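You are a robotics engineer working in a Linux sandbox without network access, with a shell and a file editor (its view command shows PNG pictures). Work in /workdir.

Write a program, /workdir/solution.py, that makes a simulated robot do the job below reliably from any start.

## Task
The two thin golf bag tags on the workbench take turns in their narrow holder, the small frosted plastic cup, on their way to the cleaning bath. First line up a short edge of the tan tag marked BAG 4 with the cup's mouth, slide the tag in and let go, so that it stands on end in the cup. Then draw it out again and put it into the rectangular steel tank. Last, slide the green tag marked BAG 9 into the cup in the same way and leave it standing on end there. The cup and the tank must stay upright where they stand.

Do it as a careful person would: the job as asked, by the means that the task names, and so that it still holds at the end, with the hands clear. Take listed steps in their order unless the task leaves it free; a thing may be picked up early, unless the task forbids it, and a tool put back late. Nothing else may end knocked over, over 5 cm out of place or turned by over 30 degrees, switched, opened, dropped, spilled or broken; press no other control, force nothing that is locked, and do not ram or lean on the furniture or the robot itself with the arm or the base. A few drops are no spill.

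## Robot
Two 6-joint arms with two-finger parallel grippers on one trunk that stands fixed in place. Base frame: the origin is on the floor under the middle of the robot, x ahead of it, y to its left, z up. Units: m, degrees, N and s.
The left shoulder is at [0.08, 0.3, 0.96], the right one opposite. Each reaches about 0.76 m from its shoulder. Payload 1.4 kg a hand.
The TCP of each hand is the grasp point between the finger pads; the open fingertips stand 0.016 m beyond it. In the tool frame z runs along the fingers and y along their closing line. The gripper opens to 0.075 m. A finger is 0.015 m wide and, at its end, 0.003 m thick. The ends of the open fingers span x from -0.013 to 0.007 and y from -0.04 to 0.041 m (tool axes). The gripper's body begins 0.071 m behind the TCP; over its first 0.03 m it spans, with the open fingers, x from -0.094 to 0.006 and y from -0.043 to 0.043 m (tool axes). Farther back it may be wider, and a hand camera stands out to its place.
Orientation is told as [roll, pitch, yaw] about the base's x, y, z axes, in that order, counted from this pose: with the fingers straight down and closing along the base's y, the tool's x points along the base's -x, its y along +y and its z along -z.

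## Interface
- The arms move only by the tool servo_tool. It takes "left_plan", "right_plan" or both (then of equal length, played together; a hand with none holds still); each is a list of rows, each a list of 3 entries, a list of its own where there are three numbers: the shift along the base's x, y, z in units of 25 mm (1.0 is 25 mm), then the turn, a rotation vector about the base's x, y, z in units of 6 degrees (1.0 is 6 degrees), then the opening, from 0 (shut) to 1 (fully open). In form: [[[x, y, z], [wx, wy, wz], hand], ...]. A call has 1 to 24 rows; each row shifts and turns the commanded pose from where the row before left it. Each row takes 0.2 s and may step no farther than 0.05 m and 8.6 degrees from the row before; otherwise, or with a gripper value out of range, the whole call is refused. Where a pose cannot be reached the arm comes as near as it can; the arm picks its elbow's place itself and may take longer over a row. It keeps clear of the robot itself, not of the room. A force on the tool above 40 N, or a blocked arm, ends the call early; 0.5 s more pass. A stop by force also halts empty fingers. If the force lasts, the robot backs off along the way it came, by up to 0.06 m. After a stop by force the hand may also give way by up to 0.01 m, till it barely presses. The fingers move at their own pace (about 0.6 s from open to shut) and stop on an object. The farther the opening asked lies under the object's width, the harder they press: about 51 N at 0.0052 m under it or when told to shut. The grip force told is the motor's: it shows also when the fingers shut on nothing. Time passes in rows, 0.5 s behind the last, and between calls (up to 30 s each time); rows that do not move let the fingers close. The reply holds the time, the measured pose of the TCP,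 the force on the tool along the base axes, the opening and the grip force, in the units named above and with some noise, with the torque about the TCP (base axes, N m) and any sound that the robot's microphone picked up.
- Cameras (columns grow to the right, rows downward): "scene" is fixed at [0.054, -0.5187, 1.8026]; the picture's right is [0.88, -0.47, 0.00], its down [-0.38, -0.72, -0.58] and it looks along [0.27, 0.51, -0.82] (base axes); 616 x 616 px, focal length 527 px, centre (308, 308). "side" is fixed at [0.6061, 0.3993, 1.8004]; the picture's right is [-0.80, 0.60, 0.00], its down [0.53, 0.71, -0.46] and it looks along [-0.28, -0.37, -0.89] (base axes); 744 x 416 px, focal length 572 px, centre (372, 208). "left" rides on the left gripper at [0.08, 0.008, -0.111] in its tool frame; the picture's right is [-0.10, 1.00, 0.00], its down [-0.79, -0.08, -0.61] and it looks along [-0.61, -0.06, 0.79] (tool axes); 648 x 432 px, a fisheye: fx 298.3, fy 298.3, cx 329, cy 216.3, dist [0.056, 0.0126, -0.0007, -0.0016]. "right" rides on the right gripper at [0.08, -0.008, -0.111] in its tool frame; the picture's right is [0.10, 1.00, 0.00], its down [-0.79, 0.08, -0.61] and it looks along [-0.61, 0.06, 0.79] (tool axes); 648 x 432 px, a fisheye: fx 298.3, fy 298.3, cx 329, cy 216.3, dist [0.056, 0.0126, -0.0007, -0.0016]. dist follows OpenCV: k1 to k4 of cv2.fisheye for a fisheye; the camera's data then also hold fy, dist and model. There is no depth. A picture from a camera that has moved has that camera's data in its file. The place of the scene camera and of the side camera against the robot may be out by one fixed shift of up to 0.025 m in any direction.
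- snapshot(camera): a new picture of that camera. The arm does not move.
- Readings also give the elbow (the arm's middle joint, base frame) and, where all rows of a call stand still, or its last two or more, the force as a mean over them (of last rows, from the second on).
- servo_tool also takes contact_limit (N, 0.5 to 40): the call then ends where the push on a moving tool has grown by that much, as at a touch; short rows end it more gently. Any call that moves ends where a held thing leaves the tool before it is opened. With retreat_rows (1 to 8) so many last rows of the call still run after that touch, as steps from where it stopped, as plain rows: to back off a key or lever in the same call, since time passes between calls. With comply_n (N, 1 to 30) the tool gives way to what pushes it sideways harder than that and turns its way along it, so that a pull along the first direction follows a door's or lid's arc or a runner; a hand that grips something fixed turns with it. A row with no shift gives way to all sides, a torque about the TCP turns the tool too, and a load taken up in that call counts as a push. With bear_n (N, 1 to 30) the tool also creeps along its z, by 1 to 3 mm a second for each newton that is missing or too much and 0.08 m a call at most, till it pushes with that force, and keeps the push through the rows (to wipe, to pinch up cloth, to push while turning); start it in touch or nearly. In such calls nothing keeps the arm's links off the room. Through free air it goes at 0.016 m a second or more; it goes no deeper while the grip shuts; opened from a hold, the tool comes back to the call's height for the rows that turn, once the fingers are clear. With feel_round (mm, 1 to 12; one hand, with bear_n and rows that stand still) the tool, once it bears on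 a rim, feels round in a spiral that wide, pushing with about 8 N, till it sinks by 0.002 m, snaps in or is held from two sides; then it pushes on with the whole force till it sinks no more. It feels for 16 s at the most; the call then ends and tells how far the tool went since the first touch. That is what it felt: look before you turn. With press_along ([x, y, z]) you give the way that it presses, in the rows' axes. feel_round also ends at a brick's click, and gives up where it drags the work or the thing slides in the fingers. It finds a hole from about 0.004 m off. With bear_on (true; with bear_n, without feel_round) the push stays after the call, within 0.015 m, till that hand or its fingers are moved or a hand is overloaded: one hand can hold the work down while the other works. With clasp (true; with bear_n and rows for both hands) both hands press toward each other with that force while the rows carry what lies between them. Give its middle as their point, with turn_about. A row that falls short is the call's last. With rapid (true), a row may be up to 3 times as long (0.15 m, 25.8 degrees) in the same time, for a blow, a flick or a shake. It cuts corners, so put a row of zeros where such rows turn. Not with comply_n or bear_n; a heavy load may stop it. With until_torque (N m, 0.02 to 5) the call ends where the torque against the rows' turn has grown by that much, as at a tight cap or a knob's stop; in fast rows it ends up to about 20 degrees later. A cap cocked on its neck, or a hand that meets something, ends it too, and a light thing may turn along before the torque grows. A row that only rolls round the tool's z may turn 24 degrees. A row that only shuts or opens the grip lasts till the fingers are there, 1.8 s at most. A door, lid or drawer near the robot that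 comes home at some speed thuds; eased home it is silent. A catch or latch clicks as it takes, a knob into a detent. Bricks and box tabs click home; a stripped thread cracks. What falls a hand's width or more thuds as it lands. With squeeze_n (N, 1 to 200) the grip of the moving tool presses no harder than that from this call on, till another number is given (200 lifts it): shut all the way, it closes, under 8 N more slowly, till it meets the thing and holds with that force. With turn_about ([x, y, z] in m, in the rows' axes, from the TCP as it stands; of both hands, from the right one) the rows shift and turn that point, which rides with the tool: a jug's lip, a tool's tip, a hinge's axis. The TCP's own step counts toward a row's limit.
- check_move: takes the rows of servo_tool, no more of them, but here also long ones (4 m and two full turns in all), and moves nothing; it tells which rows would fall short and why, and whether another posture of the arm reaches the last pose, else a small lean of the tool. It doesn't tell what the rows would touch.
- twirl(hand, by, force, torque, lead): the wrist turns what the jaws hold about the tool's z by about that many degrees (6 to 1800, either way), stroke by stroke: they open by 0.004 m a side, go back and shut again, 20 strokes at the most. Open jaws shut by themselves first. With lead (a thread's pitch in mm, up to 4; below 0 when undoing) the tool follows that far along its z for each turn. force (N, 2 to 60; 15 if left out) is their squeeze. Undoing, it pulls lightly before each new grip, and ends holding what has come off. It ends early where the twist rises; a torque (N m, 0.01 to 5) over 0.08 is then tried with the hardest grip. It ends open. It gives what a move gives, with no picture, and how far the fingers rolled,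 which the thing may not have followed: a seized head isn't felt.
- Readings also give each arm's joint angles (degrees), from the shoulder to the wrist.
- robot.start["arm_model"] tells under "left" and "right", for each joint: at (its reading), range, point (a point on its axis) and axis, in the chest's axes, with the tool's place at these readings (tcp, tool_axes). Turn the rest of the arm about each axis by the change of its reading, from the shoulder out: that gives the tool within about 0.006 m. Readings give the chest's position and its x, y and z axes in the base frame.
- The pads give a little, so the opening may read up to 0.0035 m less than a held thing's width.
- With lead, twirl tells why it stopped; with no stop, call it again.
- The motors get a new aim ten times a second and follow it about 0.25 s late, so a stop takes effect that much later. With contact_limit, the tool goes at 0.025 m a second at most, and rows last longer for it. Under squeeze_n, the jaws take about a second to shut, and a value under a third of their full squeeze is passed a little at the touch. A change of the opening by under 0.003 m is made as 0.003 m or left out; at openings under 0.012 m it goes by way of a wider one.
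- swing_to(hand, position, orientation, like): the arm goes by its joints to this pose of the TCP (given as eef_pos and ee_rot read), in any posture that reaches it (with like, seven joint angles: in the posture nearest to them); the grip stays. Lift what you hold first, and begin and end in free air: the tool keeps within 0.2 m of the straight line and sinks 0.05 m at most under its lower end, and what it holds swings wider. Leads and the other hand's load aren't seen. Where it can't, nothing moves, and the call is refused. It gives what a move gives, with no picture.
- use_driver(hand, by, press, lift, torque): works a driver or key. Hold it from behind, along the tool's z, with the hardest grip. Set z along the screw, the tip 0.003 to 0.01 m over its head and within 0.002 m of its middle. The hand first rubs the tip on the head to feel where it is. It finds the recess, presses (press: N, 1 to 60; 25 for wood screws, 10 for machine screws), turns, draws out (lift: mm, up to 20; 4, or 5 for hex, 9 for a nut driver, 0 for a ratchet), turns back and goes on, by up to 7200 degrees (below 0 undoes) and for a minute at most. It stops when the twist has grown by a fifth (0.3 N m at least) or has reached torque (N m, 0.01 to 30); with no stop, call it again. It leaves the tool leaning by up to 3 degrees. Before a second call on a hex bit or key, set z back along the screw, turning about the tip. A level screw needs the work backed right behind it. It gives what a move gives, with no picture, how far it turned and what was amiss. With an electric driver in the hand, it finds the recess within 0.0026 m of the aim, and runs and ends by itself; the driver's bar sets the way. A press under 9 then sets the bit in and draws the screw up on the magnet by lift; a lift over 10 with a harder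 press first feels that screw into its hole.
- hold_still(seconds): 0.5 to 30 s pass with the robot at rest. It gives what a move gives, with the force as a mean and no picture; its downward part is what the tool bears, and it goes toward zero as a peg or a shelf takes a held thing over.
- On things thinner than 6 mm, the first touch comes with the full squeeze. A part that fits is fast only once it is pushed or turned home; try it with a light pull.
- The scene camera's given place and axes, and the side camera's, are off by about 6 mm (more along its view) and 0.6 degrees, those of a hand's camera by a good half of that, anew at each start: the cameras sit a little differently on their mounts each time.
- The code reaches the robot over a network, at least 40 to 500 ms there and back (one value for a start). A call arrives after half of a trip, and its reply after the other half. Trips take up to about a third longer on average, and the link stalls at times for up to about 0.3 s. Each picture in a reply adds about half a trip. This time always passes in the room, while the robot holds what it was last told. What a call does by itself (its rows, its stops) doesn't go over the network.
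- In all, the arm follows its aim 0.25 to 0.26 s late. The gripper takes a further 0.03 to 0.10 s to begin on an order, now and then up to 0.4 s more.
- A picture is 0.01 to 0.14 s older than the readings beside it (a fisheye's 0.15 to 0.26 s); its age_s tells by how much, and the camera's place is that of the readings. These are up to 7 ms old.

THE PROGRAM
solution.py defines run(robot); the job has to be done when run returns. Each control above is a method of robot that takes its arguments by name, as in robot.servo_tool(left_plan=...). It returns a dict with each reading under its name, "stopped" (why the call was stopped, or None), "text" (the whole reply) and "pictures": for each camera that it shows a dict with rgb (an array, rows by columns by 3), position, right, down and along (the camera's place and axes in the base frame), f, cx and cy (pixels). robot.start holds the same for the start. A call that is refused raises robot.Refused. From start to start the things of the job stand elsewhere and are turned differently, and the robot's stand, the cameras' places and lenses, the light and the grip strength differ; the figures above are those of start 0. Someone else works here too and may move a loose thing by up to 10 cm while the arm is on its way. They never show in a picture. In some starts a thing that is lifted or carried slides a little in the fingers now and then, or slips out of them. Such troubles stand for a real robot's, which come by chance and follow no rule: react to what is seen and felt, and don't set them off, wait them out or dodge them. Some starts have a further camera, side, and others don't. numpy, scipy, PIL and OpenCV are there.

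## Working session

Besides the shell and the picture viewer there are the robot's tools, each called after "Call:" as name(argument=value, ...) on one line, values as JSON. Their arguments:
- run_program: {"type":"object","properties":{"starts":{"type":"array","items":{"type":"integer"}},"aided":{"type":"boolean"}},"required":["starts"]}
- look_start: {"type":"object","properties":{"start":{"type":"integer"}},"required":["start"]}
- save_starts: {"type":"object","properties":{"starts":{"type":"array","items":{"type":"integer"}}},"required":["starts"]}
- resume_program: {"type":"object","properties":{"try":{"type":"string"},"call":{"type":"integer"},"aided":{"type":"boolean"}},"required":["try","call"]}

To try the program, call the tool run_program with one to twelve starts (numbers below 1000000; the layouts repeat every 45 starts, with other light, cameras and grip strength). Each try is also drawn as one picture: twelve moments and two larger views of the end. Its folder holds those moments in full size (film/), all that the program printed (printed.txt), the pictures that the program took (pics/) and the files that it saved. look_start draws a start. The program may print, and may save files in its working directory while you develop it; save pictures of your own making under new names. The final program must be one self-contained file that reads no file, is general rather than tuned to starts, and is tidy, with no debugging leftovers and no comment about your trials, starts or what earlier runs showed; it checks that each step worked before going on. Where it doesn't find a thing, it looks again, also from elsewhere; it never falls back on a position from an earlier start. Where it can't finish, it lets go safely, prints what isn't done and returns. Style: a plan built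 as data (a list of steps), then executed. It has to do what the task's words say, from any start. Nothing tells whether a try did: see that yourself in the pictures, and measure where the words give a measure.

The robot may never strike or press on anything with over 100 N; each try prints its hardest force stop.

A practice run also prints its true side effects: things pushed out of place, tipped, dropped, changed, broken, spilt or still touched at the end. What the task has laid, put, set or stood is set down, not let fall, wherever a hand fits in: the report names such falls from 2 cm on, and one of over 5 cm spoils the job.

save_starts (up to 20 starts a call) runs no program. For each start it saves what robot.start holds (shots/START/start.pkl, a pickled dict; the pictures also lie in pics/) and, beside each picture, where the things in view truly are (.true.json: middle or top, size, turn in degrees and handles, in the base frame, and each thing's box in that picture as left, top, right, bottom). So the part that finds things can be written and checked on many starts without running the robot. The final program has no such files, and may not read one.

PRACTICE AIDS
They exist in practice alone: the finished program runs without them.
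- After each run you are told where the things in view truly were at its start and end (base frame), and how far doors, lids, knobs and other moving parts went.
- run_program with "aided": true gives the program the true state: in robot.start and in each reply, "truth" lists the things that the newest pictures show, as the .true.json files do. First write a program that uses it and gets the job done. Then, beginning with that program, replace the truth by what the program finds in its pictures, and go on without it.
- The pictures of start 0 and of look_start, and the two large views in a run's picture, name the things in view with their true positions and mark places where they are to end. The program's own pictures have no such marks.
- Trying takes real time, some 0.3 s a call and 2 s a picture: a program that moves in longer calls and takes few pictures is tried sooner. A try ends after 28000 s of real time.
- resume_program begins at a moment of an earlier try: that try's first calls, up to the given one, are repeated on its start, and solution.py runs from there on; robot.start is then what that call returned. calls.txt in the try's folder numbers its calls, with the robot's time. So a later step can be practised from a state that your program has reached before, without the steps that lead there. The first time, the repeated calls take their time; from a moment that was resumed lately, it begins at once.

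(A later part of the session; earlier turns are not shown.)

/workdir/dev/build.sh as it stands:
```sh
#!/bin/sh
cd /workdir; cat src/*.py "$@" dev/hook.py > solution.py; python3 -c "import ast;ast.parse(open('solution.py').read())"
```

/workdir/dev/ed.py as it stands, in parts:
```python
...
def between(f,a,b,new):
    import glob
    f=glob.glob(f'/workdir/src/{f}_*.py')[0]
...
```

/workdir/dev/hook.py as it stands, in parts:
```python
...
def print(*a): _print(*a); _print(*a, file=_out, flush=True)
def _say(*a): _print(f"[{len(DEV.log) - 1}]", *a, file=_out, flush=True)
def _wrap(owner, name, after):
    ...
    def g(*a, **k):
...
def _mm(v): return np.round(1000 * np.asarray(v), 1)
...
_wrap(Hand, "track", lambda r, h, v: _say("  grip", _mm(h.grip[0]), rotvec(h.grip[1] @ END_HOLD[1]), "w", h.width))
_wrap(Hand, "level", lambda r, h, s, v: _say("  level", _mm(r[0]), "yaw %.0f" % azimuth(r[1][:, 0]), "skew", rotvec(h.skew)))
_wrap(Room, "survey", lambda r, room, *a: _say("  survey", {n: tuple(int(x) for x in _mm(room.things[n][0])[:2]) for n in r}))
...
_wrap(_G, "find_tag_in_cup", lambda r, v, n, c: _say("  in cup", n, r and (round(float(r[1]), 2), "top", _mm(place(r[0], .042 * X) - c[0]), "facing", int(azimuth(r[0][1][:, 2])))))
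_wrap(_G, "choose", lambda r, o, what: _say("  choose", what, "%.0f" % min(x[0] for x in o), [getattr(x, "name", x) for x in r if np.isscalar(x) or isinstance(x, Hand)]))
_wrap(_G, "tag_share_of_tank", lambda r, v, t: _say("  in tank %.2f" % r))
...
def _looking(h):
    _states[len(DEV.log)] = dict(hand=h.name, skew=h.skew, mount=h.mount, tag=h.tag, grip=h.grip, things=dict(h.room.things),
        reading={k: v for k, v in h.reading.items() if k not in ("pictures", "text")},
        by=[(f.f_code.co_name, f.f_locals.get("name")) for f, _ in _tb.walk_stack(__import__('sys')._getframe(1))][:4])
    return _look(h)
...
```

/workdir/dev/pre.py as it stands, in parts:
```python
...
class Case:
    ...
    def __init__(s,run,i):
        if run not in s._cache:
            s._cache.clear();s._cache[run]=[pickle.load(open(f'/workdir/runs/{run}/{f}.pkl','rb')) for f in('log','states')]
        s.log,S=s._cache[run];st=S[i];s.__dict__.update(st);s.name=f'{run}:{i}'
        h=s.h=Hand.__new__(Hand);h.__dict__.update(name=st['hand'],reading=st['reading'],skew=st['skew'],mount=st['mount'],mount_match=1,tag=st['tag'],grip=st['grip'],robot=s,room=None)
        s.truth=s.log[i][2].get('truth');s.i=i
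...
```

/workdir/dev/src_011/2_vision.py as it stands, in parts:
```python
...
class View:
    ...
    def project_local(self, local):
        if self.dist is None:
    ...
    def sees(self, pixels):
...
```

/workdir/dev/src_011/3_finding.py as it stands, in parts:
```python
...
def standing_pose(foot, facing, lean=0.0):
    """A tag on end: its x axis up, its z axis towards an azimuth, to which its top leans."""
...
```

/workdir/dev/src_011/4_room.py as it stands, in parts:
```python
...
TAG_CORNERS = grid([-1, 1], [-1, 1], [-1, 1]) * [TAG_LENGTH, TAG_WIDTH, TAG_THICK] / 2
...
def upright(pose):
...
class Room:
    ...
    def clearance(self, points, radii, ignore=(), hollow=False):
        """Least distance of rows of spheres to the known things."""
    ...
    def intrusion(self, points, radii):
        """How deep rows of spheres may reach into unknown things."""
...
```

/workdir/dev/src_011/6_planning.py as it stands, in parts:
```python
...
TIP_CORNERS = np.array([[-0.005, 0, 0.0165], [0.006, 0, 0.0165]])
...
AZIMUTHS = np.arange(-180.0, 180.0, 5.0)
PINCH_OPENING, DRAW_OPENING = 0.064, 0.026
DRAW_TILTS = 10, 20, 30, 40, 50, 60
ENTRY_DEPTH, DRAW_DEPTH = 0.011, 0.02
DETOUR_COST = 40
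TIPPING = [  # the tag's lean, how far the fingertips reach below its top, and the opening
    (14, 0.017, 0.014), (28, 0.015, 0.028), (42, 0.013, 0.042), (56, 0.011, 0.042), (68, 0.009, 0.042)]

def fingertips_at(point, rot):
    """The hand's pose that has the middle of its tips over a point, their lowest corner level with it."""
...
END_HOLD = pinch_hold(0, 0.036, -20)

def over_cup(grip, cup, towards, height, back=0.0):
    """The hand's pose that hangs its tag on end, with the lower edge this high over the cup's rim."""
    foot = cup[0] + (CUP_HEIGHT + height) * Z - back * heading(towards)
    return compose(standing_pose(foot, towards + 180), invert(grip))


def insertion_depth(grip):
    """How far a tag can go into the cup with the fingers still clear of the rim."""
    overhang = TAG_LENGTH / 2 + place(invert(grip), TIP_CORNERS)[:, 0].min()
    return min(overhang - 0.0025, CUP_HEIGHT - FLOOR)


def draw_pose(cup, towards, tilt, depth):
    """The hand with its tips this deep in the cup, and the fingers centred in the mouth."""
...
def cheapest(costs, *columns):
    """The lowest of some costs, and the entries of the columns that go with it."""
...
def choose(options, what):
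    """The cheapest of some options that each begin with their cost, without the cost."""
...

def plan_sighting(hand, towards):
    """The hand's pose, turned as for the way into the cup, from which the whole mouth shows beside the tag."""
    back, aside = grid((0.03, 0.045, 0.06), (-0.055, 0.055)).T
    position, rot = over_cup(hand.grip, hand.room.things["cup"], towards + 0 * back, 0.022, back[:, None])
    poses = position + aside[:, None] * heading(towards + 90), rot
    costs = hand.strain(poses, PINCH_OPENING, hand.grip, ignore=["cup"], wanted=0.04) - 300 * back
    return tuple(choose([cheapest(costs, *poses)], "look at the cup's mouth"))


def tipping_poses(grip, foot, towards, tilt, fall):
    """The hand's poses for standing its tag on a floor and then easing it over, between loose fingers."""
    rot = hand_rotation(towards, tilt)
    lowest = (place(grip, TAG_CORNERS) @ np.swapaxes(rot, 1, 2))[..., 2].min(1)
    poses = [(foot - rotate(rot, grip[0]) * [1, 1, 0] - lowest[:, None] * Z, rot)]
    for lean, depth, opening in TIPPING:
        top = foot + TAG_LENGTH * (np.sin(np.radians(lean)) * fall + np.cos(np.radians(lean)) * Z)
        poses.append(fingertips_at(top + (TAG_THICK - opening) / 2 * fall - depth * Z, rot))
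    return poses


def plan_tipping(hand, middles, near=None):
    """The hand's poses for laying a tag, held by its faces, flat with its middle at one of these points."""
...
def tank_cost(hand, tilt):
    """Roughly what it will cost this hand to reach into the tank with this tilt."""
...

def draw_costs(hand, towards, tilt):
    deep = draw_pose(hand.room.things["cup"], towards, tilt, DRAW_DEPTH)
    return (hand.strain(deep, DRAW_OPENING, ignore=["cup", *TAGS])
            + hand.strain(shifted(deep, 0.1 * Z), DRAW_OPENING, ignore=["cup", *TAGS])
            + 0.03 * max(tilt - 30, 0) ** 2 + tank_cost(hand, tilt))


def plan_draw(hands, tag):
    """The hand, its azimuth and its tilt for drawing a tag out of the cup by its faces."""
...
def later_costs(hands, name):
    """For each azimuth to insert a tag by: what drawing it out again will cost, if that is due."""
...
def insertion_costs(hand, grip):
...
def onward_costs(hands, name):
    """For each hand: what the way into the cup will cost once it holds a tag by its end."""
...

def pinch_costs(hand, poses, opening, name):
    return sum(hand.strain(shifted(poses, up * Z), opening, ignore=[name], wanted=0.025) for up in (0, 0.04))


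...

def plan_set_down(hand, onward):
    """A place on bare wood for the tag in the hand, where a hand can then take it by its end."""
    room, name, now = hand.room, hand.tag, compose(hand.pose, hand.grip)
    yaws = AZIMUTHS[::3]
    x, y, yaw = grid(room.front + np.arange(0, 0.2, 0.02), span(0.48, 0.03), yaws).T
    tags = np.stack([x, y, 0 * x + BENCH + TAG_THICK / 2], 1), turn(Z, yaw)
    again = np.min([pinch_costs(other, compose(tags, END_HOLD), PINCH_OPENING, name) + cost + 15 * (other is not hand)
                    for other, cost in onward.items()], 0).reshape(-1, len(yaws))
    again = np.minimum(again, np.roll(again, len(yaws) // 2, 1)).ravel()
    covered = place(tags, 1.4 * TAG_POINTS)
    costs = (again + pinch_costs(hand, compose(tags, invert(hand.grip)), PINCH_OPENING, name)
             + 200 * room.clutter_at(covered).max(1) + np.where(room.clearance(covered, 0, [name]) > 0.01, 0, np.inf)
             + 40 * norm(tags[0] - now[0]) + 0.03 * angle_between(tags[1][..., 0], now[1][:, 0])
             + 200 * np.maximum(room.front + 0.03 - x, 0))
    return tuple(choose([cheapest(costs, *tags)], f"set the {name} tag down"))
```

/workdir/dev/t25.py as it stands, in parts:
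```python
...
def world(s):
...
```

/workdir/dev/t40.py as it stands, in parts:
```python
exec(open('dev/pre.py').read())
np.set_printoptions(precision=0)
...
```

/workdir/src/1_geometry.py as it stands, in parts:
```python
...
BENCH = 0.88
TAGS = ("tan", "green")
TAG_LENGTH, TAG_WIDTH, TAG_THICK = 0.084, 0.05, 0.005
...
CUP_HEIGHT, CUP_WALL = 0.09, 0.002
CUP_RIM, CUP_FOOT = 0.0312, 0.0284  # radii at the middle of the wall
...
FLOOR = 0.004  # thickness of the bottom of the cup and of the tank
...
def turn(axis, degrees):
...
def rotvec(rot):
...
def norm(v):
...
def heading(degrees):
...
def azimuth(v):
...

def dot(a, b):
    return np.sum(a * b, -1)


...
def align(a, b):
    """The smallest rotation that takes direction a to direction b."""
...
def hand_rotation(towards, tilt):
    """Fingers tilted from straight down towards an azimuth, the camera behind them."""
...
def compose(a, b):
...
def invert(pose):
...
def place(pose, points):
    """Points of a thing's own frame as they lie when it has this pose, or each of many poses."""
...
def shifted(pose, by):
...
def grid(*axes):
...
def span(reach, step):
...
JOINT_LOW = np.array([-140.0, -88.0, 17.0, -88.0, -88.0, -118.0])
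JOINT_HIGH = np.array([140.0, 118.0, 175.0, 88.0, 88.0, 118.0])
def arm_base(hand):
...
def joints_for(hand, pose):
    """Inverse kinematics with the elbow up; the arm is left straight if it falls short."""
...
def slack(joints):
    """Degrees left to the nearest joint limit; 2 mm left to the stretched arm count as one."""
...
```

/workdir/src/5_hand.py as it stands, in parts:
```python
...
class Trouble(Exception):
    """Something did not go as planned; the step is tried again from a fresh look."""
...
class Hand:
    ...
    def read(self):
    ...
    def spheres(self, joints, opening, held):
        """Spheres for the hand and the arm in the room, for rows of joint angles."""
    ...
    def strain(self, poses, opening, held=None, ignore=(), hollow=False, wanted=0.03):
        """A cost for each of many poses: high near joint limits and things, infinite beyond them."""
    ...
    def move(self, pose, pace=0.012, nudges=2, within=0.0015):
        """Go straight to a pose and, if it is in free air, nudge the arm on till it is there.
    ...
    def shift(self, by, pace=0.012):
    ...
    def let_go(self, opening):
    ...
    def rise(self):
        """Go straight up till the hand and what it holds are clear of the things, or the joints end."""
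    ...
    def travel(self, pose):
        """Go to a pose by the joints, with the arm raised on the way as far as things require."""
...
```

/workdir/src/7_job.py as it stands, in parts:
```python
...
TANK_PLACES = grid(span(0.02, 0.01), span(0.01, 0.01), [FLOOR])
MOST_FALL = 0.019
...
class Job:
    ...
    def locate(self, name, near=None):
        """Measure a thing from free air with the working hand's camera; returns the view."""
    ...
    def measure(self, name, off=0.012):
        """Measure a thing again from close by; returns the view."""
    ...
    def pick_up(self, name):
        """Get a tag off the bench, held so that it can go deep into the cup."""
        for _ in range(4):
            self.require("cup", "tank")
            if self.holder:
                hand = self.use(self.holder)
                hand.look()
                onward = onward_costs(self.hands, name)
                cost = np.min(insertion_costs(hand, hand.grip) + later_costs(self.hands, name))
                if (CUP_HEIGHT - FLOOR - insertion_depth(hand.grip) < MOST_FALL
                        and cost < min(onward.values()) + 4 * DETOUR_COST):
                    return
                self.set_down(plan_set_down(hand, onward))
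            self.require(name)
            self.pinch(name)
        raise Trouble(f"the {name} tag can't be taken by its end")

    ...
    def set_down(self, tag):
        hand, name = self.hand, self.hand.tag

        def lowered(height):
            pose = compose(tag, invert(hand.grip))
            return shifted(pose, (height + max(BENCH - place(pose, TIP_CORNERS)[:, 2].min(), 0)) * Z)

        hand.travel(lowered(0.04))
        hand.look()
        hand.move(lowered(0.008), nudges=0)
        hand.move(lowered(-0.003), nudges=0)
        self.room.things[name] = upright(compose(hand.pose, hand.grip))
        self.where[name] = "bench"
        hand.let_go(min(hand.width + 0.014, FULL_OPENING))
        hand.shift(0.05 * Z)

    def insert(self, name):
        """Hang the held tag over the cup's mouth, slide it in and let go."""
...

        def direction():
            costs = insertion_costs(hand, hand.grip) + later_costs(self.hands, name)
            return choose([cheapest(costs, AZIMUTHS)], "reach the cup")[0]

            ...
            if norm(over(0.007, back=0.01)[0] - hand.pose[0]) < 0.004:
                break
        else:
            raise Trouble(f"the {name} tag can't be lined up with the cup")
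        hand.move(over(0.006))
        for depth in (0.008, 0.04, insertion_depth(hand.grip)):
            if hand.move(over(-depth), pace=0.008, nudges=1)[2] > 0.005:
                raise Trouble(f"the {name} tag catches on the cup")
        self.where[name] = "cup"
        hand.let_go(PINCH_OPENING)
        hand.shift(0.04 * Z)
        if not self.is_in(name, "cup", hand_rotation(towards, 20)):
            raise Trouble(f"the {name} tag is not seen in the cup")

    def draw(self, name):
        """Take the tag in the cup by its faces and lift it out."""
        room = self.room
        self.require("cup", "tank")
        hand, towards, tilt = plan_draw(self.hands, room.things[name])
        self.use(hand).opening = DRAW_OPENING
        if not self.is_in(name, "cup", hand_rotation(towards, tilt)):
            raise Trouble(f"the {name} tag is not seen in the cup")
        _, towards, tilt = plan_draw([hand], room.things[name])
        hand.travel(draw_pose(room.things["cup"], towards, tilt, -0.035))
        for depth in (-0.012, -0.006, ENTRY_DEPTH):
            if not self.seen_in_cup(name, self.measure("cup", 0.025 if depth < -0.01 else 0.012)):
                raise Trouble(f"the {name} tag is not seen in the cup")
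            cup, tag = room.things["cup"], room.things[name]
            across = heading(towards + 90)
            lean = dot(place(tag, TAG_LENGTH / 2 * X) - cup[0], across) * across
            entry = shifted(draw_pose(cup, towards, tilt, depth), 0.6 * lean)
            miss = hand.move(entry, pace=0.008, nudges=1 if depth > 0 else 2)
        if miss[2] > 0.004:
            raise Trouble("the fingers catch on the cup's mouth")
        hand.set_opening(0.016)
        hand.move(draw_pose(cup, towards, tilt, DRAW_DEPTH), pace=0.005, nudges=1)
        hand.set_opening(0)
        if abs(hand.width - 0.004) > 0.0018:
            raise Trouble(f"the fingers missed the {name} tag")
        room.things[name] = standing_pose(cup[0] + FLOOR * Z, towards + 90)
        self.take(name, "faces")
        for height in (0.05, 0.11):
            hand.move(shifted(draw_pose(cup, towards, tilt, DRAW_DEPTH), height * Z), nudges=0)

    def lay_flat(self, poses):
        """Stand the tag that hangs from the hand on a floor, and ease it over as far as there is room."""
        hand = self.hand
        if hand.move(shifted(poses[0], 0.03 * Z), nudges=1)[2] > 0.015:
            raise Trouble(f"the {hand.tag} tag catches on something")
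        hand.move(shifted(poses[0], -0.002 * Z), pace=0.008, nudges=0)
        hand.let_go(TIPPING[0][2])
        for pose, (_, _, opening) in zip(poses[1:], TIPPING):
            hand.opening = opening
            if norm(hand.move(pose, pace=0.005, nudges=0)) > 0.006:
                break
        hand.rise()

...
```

```bash
cd /workdir && cat > dev/t42.py <<'E'
exec(open('dev/t25.py').read().split("if __name__")[0])
def info(h,p,op,held=None,ign=('cup',*TAGS),hollow=False):
    j=h.joints_for(p);pts,r=h.spheres(j[None],op,held);k=np.minimum(j-JOINT_LOW,JOINT_HIGH-j)
    return f"s{slack(j):.0f}(j{k.argmin() if k.min()<=slack(j)+1e-6 else 'R'}) g{1000*h.room.clearance(pts,r,ign,hollow)[0]:.0f} i{1000*h.room.intrusion(pts,r)[0]:.0f}"
for s in map(int,sys.argv[1:]):
  room,hands,T=world(s);cup0=room.things['cup']
  for dx in (0,.012):
    cup=room.things['cup']=shifted(cup0,dx*X);g=invert(END_HOLD)
    on=onward_costs(hands,'tan');h=min(on,key=on.get)
    c=insertion_costs(h,g)+later_costs(hands,'tan');tw=AZIMUTHS[c.argmin()]
    o=f"{s} {c.min():.0f} ins {h.name[0]} {tw:.0f} high {info(h,over_cup(g,cup,tw,.02,.04),.064,g)} over {info(h,over_cup(g,cup,tw,.006),.064,g)} deep {info(h,over_cup(g,cup,tw,-.07),.064)}"
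    h2,t2,tilt=plan_draw(hands,standing_pose(cup[0],tw));p=draw_pose(cup,t2,tilt,DRAW_DEPTH)
    o+=f" | draw {h2.name[0]} {t2:.0f} tilt {tilt} {info(h2,p,.026)} lift {info(h2,shifted(p,.1*Z),.026)} tank {tank_cost(h2,tilt):.0f}"
    h2.tag='tan';h2.grip=compose(invert(p),standing_pose(cup[0]+FLOOR*Z,t2+90))
    try:
        P=plan_tipping(h2,place(room.things['tank'],TANK_PLACES));o+=f" | tip n={len(P)-1} {info(h2,P[0],.014,ign=TAGS,hollow=True)} {info(h2,P[-1],TIPPING[len(P)-2][2],ign=TAGS,hollow=True)}"
    except Trouble as e: o+=str(e)
    h2.tag=h2.grip=None;print(o,flush=True)
E
python3 dev/t42.py 8 10 12 13 > /tmp/a.txt & python3 dev/t42.py 20 36 43 18 > /tmp/b.txt; wait; cat /tmp/a.txt /tmp/b.txt
```

```text
8 52 ins r 35 high s55(j2) g322 i0 over s60(j2) g309 i0 deep s47(j2) g303 i0 | draw l -55 tilt 60 s41(jR) g158 i0 lift s18(jR) g193 i0 tank 25 | tip n=3 s30(j4) g17 i0 s29(j4) g17 i0
8 53 ins r 40 high s59(j2) g329 i0 over s63(j2) g314 i0 deep s51(j2) g307 i0 | draw l -50 tilt 60 s38(jR) g157 i0 lift s15(jR) g186 i0 tank 25 | tip n=3 s30(j4) g17 i0 s29(j4) g17 i0
10 86 ins r 75 high s11(jR) g134 i0 over s8(jR) g104 i0 deep s24(jR) g100 i3 | draw l -15 tilt 60 s29(jR) g23 i0 lift s7(jR) g79 i0 tank 35 | tip n=3 s30(j3) g14 i0 s24(j3) g17 i0
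10 90 ins l -75 high s5(jR) g38 i0 over s1(jR) g32 i3 deep s17(jR) g15 i19 | draw r 15 tilt 60 s30(jR) g82 i7 lift s7(jR) g125 i0 tank 18 | tip n=3 s39(jR) g22 i0 s38(jR) g17 i0
12 39 ins r 50 high s53(j4) g318 i2 over s57(j4) g293 i0 deep s57(j4) g288 i0 | draw l -40 tilt 50 s29(jR) g180 i0 lift s4(jR) g192 i0 tank 8 | tip n=4 s30(j3) g15 i0 s29(j3) g13 i0
12 61 ins r 35 high s62(j2) g308 i0 over s68(j2) g294 i0 deep s55(j2) g287 i0 | draw l -55 tilt 60 s40(jR) g165 i0 lift s16(jR) g190 i0 tank 34 | tip n=4 s30(j3) g16 i0 s27(j3) g10 i0
13 36 ins r 80 high s21(jR) g118 i0 over s25(jR) g77 i0 deep s26(j4) g79 i0 | draw r -10 tilt 50 s37(jR) g28 i0 lift s11(jR) g92 i0 tank 10 | tip n=3 s35(jR) g13 i0 s29(jR) g16 i0
13 45 ins r 80 high s16(jR) g119 i0 over s20(jR) g78 i0 deep s26(j4) g79 i0 | draw r -10 tilt 50 s33(jR) g27 i0 lift s7(jR) g93 i0 tank 5 | tip n=3 s35(jR) g13 i0 s29(jR) g16 i0
20 400 ins r 75 high s11(jR) g143 i0 over s8(jR) g121 i0 deep s23(jR) g116 i0 | draw l -11 tilt 60 s30(jR) g13 i0 lift s8(jR) g63 i0 tank 28 | tip n=3 s52(j2) g19 i0 s52(j2) g16 i0
20 414 ins r 75 high s6(jR) g151 i0 over s2(jR) g130 i0 deep s18(jR) g124 i3 | draw l -15 tilt 60 s27(jR) g10 i0 lift s5(jR) g65 i0 tank 28 | tip n=3 s52(j2) g19 i0 s52(j2) g16 i0
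36 14 ins r -50 high s23(j4) g71 i0 over s27(j4) g67 i1 deep s27(j4) g32 i8 | draw r 40 tilt 40 s44(jR) g161 i8 lift s14(jR) g186 i0 tank 0 | tip n=5 s40(jR) g15 i0 s51(j3) g14 i0
36 38 ins r -50 high s24(j4) g63 i0 over s27(j4) g61 i21 deep s27(j4) g28 i40 | draw r 40 tilt 40 s39(jR) g165 i42 lift s10(jR) g189 i0 tank 0 | tip n=5 s40(jR) g15 i0 s51(j3) g14 i0
43 39 ins r 80 high s9(jR) g172 i0 over s14(jR) g142 i0 deep s24(j4) g138 i0 | draw r -10 tilt 50 s36(jR) g39 i0 lift s9(jR) g100 i0 tank 10 | tip n=3 s42(jR) g12 i0 s33(jR) g10 i0
43 58 ins r 75 high s17(jR) g175 i0 over s19(jR) g147 i0 deep s27(j4) g143 i0 | draw r -11 tilt 50 s31(jR) g42 i0 lift s5(jR) g104 i0 tank 10 | tip n=3 s42(jR) g12 i0 s33(jR) g10 i0
18 31 ins l -40 high s64(jR) g84 i0 over s52(jR) g102 i0 deep s69(jR) g94 i0 | draw r 50 tilt 50 s45(jR) g226 i0 lift s17(jR) g242 i0 tank 19 | tip n=4 s25(jR) g11 i0 s24(jR) g5 i0
18 31 ins l -50 high s56(jR) g66 i0 over s44(jR) g92 i0 deep s61(jR) g85 i0 | draw r 40 tilt 50 s44(jR) g229 i0 lift s17(jR) g247 i0 tank 19 | tip n=4 s25(jR) g11 i0 s24(jR) g5 i0
```

```bash
cd /workdir && python3 - <<'E'
import sys;sys.path.insert(0,'dev');from ed import *
sub(6,"DETOUR_COST = 40\n","DETOUR_COST = 40\nRIM = CUP_RIM * heading(np.arange(0, 360, 10.0)) + CUP_HEIGHT * Z\n")
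between(6,"def over_cup(","def insertion_depth",'''def over_cup(grip, cup, towards, height, back=0.0, aside=0.0):
    """The hand's pose that hangs its tag on end, with the lower edge this high over the cup's rim."""
    foot = cup[0] + (CUP_HEIGHT + height) * Z - back * heading(towards) + aside * heading(towards + 90)
    return compose(standing_pose(foot, towards + 180), invert(grip))


''')
between(6,"def plan_sighting(","def tipping_poses",'''def plan_sighting(hand, view, towards, height, share):
    """How far back and aside a tag must hang for the camera to see this share of the cup's rim past it."""
    cup = hand.room.things["cup"]
    back, aside = grid(np.arange(0.01, 0.08, 0.01), span(0.09, 0.01)).T
    poses = over_cup(hand.grip, cup, towards + 0 * back, height, back[:, None], aside[:, None])
    rims = [place(invert(compose(poses, hand.mount)), place(cup, RIM + error * Z)) for error in (-height / 3, 0)]
    shown = np.min([view.sees(view.project_local(rim)).mean(1) for rim in rims], 0)
    costs = (hand.strain(poses, PINCH_OPENING, hand.grip, ignore=["cup"]) + 300 * np.maximum(share - shown, 0)
             + 300 * np.hypot(back, aside) + 100 * norm(poses[0] - hand.pose[0]))
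    return choose([cheapest(costs, back, aside)], "look at the cup's mouth")


''')
between(6,"def draw_costs(","def pinch_costs(",'''def with_twist(costs):
    """For each azimuth, the cost of turning a tag in the cup from there to the best one nearby, and that one."""
    twists = (AZIMUTHS[:, None] - AZIMUTHS + 180) % 360 - 180
    totals = costs + np.where(abs(twists) > 40, np.inf, 0.25 * abs(twists) + 4 * (twists != 0))
    return totals.min(1), AZIMUTHS[totals.argmin(1)]


def draw_costs(hand, tilt):
    """For each azimuth to reach into the cup by: the cost, and the azimuth to come out by."""
    deep = draw_pose(hand.room.things["cup"], AZIMUTHS, tilt, DRAW_DEPTH)
    inside, before, after = (hand.strain(shifted(deep, up * Z), DRAW_OPENING, ignore=["cup", *TAGS])
                             for up in (0, 0.05, DRAW_LIFT))
    after, out = with_twist(after)
    return np.maximum(inside, before) + after + 0.03 * max(tilt - 30, 0) ** 2 + tank_cost(hand, tilt), out


def plan_draw(hands, tag):
    """The hand, its tilt and its azimuths in and out for drawing a tag from the cup by its faces."""
    askew = (AZIMUTHS - azimuth(tag[1][:, 2])) % 180 - 90
    extra = np.where(abs(askew) > 22, np.inf, 0.3 * askew**2)
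    return choose([(cost, hand, tilt, towards, out) for hand in hands for tilt in DRAW_TILTS
                   for costs, outs in [draw_costs(hand, tilt)]
                   for cost, towards, out in [cheapest(costs + extra, AZIMUTHS, outs)]], "reach into the cup")


def later_costs(hands, name):
    """For each azimuth to leave a tag in the cup by: what drawing it out again will cost, if that is due."""
    if name != "tan":
        return 0 * AZIMUTHS
    costs = np.min([draw_costs(hand, tilt)[0] for hand in hands for tilt in DRAW_TILTS], 0)
    quarter = len(AZIMUTHS) // 4
    costs = np.minimum(np.roll(costs, quarter), np.roll(costs, -quarter))
    return np.minimum(costs - min(costs.min(), 1000), 300)


def best_insertion(hand, grip, later):
    """The cost of standing a tag in the cup, the azimuth to go in by and the one to let go by."""
    cup, things = hand.room.things["cup"], ["cup", *TAGS]
    deep = hand.strain(over_cup(grip, cup, AZIMUTHS, -insertion_depth(grip)), PINCH_OPENING, ignore=things)
    high = hand.strain(over_cup(grip, cup, AZIMUTHS, 0.016), PINCH_OPENING, grip, ignore=things)
    askance = (AZIMUTHS - azimuth(cup[0] - arm_base(hand.name)) + 180) % 360 - 180
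    entry, towards = with_twist(high + deep / 2 + 0.002 * askance**2)
    return cheapest(entry + deep / 2 + later, towards, AZIMUTHS)


def onward_costs(hands, name):
    """For each hand: what the way into the cup will cost once it holds a tag by its end."""
    later = later_costs(hands, name)
    return {hand: best_insertion(hand, invert(END_HOLD), later)[0] for hand in hands}


''')
sub(6,"ENTRY_DEPTH, DRAW_DEPTH = 0.011, 0.02","ENTRY_DEPTH, DRAW_DEPTH, DRAW_LIFT = 0.011, 0.02, 0.105")
sub(6,"def plan_set_down(hand, onward):",'''def resting_hold(grip):
    """The hand's pose on its tag once that lies on the bench, however it has swivelled in the fingers."""
    hold = invert(grip)
    tilt = np.degrees(np.arctan2(hold[1][0, 2], -hold[1][2, 2]))
    tips = place(hold, TIP_CORNERS).mean(0) * [1, 1, 0] - TAG_THICK / 2 * Z
    return fingertips_at(tips, turn(Y, tilt - np.clip(tilt, -22, 42)) @ hold[1])


def plan_set_down(hand, onward):''')
sub(6,"compose(tags, invert(hand.grip)), PINCH_OPENING, name)","compose(tags, resting_hold(hand.grip)), PINCH_OPENING, name)")
sub(6,"again = np.minimum(again, np.roll(again, len(yaws) // 2, 1)).ravel()","again = np.minimum(np.minimum(again, np.roll(again, len(yaws) // 2, 1)).ravel(), 500)")

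between(7,"                onward = onward_costs(self.hands, name)","                    return\n",'''                onward = onward_costs(self.hands, name)
                cost = best_insertion(hand, hand.grip, later_costs(self.hands, name))[0]
                if (CUP_HEIGHT - FLOOR - insertion_depth(hand.grip) < MOST_FALL
                        and cost < min(onward.values()) + 4 * DETOUR_COST):
''')
between(7,"        def lowered(height):","        hand.travel(lowered(0.04))",'''        def lowered(height):
            pose = compose(tag, resting_hold(hand.grip))
            lowest = place(compose(pose, hand.grip), TAG_CORNERS)[:, 2].min()
            return shifted(pose, (height + max(BENCH - lowest, 0)) * Z)

''')
sub(7,"self.room.things[name] = upright(compose(hand.pose, hand.grip))","self.room.things[name] = tag")
between(7,"        def direction():","        self.where[name] = \"cup\"",'''        def directions():
            return choose([best_insertion(hand, hand.grip, later_costs(self.hands, name))], "reach the cup")

        def over(height, *offset):
            return over_cup(hand.grip, room.things["cup"], towards, height, *offset)

        view = self.locate("cup", hand_rotation(directions()[0], 60))
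        towards, _ = directions()
        hand.travel(over(0.018, *plan_sighting(hand, view, towards, 0.018, 0.9)))
        view = self.measure("cup", 0.02)
        towards, release = directions()
        offset = plan_sighting(hand, view, towards, 0.006, 0.42)
        hand.move(over(0.014, *offset), nudges=0)
        for _ in range(4):
            hand.move(over(0.006, *offset), nudges=1)
            self.measure("cup", 0.01)
            if norm(over(0.006, *offset)[0] - hand.pose[0]) < 0.0035:
                break
        else:
            raise Trouble(f"the {name} tag can't be lined up with the cup")
        hand.move(over(0.006))
        deepest = insertion_depth(hand.grip)
        for depth in (0.008, 0.04):
            if hand.move(over(-depth), pace=0.008, nudges=1)[2] > 0.005:
                raise Trouble(f"the {name} tag catches on the cup")
        for towards in sweep(towards, release):
            hand.move(over(0.01 - deepest), pace=0.008, nudges=0)
        if hand.move(over(-deepest), pace=0.008, nudges=1)[2] > 0.005:
            raise Trouble(f"the {name} tag catches in the cup")
''')
sub(7,"""        hand.let_go(PINCH_OPENING)
        hand.shift(0.04 * Z)
""","""        hand.let_go(PINCH_OPENING)
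        hand.rise()
""")
sub(7,"hand, towards, tilt = plan_draw(self.hands, room.things[name])","hand, tilt, towards, _ = plan_draw(self.hands, room.things[name])")
sub(7,"_, towards, tilt = plan_draw([hand], room.things[name])","_, tilt, towards, out = plan_draw([hand], room.things[name])")
between(7,"        for height in (0.05, 0.11):","    def lay_flat",'''        for towards in [towards, *sweep(towards, out)]:
            hand.move(draw_pose(cup, towards, tilt, DRAW_DEPTH - 0.04), nudges=0)
        hand.move(shifted(draw_pose(cup, out, tilt, DRAW_DEPTH), DRAW_LIFT * Z), nudges=1)

''')
sub(1,"def dot(a, b):",'''def sweep(start, end):
    """Azimuths that lead from one to another in steps of up to 10 degrees."""
    way = (end - start + 180) % 360 - 180
    return start + np.linspace(0, way, int(np.ceil(abs(way) / 10)) + 1)[1:]


def dot(a, b):''')
sub('dev/hook.py','''_wrap(Hand, "level", lambda r, h, s, v: _say("  level", _mm(r[0]), "yaw %.0f" % azimuth(r[1][:, 0]), "skew", rotvec(h.skew)))''','''_wrap(Hand, "learn", lambda r, h, n, s, v: _say("  learn", n, _mm(r[0]), "yaw %.0f" % azimuth(r[1][:, 0]), "lean", rotvec(align(Z, s[1][:, 2]))[:2], "off", h.offsets))''')
sub('dev/hook.py','skew=h.skew','offsets=h.offsets')
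sub('dev/hook.py','''[getattr(x, "name", x) for x in r if np.isscalar(x) or isinstance(x, Hand)]''','''[getattr(x, "name", None) or round(float(x), 3) for x in r if np.isscalar(x) or isinstance(x, Hand)]''')
sub('dev/pre.py',"skew=st['skew']","offsets=st['offsets'],sightings=[]")
s=open('dev/t42.py').read()
s=s.replace("c=insertion_costs(h,g)+later_costs(hands,'tan');tw=AZIMUTHS[c.argmin()]","c,tw,rl=best_insertion(h,g,later_costs(hands,'tan'))").replace("{c.min():.0f} ins {h.name[0]} {tw:.0f}","{c:.0f} ins {h.name[0]} {tw:.0f}>{rl:.0f}").replace("over_cup(g,cup,tw,-.07)","over_cup(g,cup,rl,-.07)")
s=s.replace("h2,t2,tilt=plan_draw(hands,standing_pose(cup[0],tw))","h2,tilt,t2,out=plan_draw(hands,standing_pose(cup[0],rl))").replace("{t2:.0f} tilt","{t2:.0f}>{out:.0f} tilt").replace("shifted(p,.1*Z)","shifted(draw_pose(cup,out,tilt,.02),.105*Z)").replace("info(h2,p,.026)","info(h2,shifted(p,.05*Z),.026)")
open('dev/t42.py','w').write(s)
E
time (python3 dev/t42.py 8 10 12 13 > /tmp/a.txt & python3 dev/t42.py 20 36 43 18 > /tmp/b.txt; wait); cat /tmp/a.txt /tmp/b.txt
```

```text
8 0 ins r 30>30 high s54(j2) g318 i0 over s59(j2) g309 i0 deep s46(j2) g300 i0 | draw l -60>-60 tilt 60 s29(jR) g176 i0 lift s15(jR) g185 i0 tank 25 | tip n=3 s30(j4) g17 i0 s29(j4) g17 i0
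8 1 ins r 40>40 high s59(j2) g329 i0 over s63(j2) g314 i0 deep s51(j2) g307 i0 | draw l -50>-50 tilt 60 s28(jR) g179 i0 lift s14(jR) g185 i0 tank 25 | tip n=3 s30(j4) g17 i0 s29(j4) g17 i0
10 31 ins r 65>80 high s28(jR) g126 i0 over s22(jR) g102 i0 deep s16(jR) g102 i9 | draw r -10>20 tilt 60 s8(jR) g52 i0 lift s12(jR) g137 i0 tank 18 | tip n=3 s39(jR) g22 i0 s38(jR) g17 i0
10 56 ins l -70>-75 high s14(jR) g31 i0 over s8(jR) g25 i2 deep s17(jR) g15 i19 | draw r 15>15 tilt 60 s20(jR) g98 i3 lift s6(jR) g128 i0 tank 18 | tip n=3 s39(jR) g22 i0 s38(jR) g17 i0
12 1 ins r 50>50 high s53(j4) g318 i2 over s57(j4) g293 i0 deep s57(j4) g288 i0 | draw l -40>-40 tilt 50 s18(jR) g192 i0 lift s3(jR) g187 i0 tank 8 | tip n=4 s30(j3) g15 i0 s29(j3) g13 i0
12 0 ins r 35>35 high s62(j2) g308 i0 over s68(j2) g294 i0 deep s55(j2) g287 i0 | draw l -55>-55 tilt 60 s29(jR) g172 i0 lift s15(jR) g193 i0 tank 34 | tip n=4 s30(j3) g16 i0 s27(j3) g10 i0
13 10 ins r 85>85 high s8(jR) g121 i0 over s14(jR) g79 i0 deep s23(j4) g81 i0 | draw r -5>-5 tilt 50 s29(jR) g69 i0 lift s13(jR) g104 i0 tank 10 | tip n=3 s35(jR) g13 i0 s29(jR) g16 i0
13 14 ins r 80>90 high s16(jR) g119 i0 over s20(jR) g78 i0 deep s13(jR) g85 i0 | draw r 0>0 tilt 50 s28(jR) g76 i0 lift s12(jR) g112 i0 tank 5 | tip n=3 s35(jR) g13 i0 s29(jR) g16 i0
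20 17 ins r 65>85 high s28(jR) g135 i0 over s21(jR) g120 i0 deep s5(jR) g119 i3 | draw l -5>-20 tilt 60 s17(jR) g45 i0 lift s9(jR) g60 i0 tank 28 | tip n=3 s52(j2) g19 i0 s52(j2) g16 i0
20 20 ins r 60>80 high s30(jR) g140 i0 over s21(jR) g128 i0 deep s10(jR) g126 i9 | draw l -10>-25 tilt 60 s15(jR) g40 i0 lift s6(jR) g64 i0 tank 28 | tip n=3 s52(j2) g19 i0 s52(j2) g16 i0
36 12 ins r -50>-50 high s23(j4) g71 i0 over s27(j4) g67 i1 deep s27(j4) g32 i8 | draw r 40>40 tilt 40 s30(jR) g171 i2 lift s12(jR) g188 i0 tank 0 | tip n=5 s40(jR) g15 i0 s51(j3) g14 i0
36 27 ins r -30>-30 high s43(j4) g109 i0 over s47(j4) g99 i3 deep s47(j4) g76 i10 | draw r 60>30 tilt 40 s9(jR) g174 i16 lift s14(jR) g191 i0 tank 0 | tip n=5 s40(jR) g15 i0 s51(j3) g14 i0
43 14 ins r 75>75 high s22(jR) g168 i0 over s24(jR) g140 i0 deep s28(j4) g136 i0 | draw r -15>0 tilt 50 s19(jR) g63 i0 lift s14(jR) g117 i0 tank 10 | tip n=3 s42(jR) g12 i0 s33(jR) g10 i0
43 16 ins r 75>75 high s17(jR) g175 i0 over s19(jR) g147 i0 deep s27(j4) g143 i0 | draw r -15>5 tilt 50 s15(jR) g68 i0 lift s12(jR) g129 i0 tank 10 | tip n=3 s42(jR) g12 i0 s33(jR) g10 i0
18 0 ins l -40>-40 high s64(jR) g84 i0 over s52(jR) g102 i0 deep s69(jR) g94 i0 | draw r 50>50 tilt 50 s32(jR) g230 i0 lift s16(jR) g243 i0 tank 19 | tip n=4 s25(jR) g11 i0 s24(jR) g5 i0
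18 0 ins l -50>-50 high s56(jR) g66 i0 over s44(jR) g92 i0 deep s61(jR) g85 i0 | draw r 40>40 tilt 50 s31(jR) g236 i0 lift s15(jR) g248 i0 tank 19 | tip n=4 s25(jR) g11 i0 s24(jR) g5 i0
real	0m7.174s
user	0m12.627s
sys	0m0.707s
```

```bash
cd /workdir && python3 - <<'E'
import sys;sys.path.insert(0,'dev');from ed import *
between(7,"        for towards in [towards, *sweep(towards, out)]:","    def lay_flat",'''        for bearing, lift in [*((bearing, 0.04) for bearing in (towards, *sweep(towards, out))), (out, DRAW_LIFT)]:
            hand.move(shifted(draw_pose(cup, bearing, tilt, DRAW_DEPTH), lift * Z), nudges=0)

''')
E
sh dev/build.sh; python3 -c "import solution"
```

```text
(no output)
```

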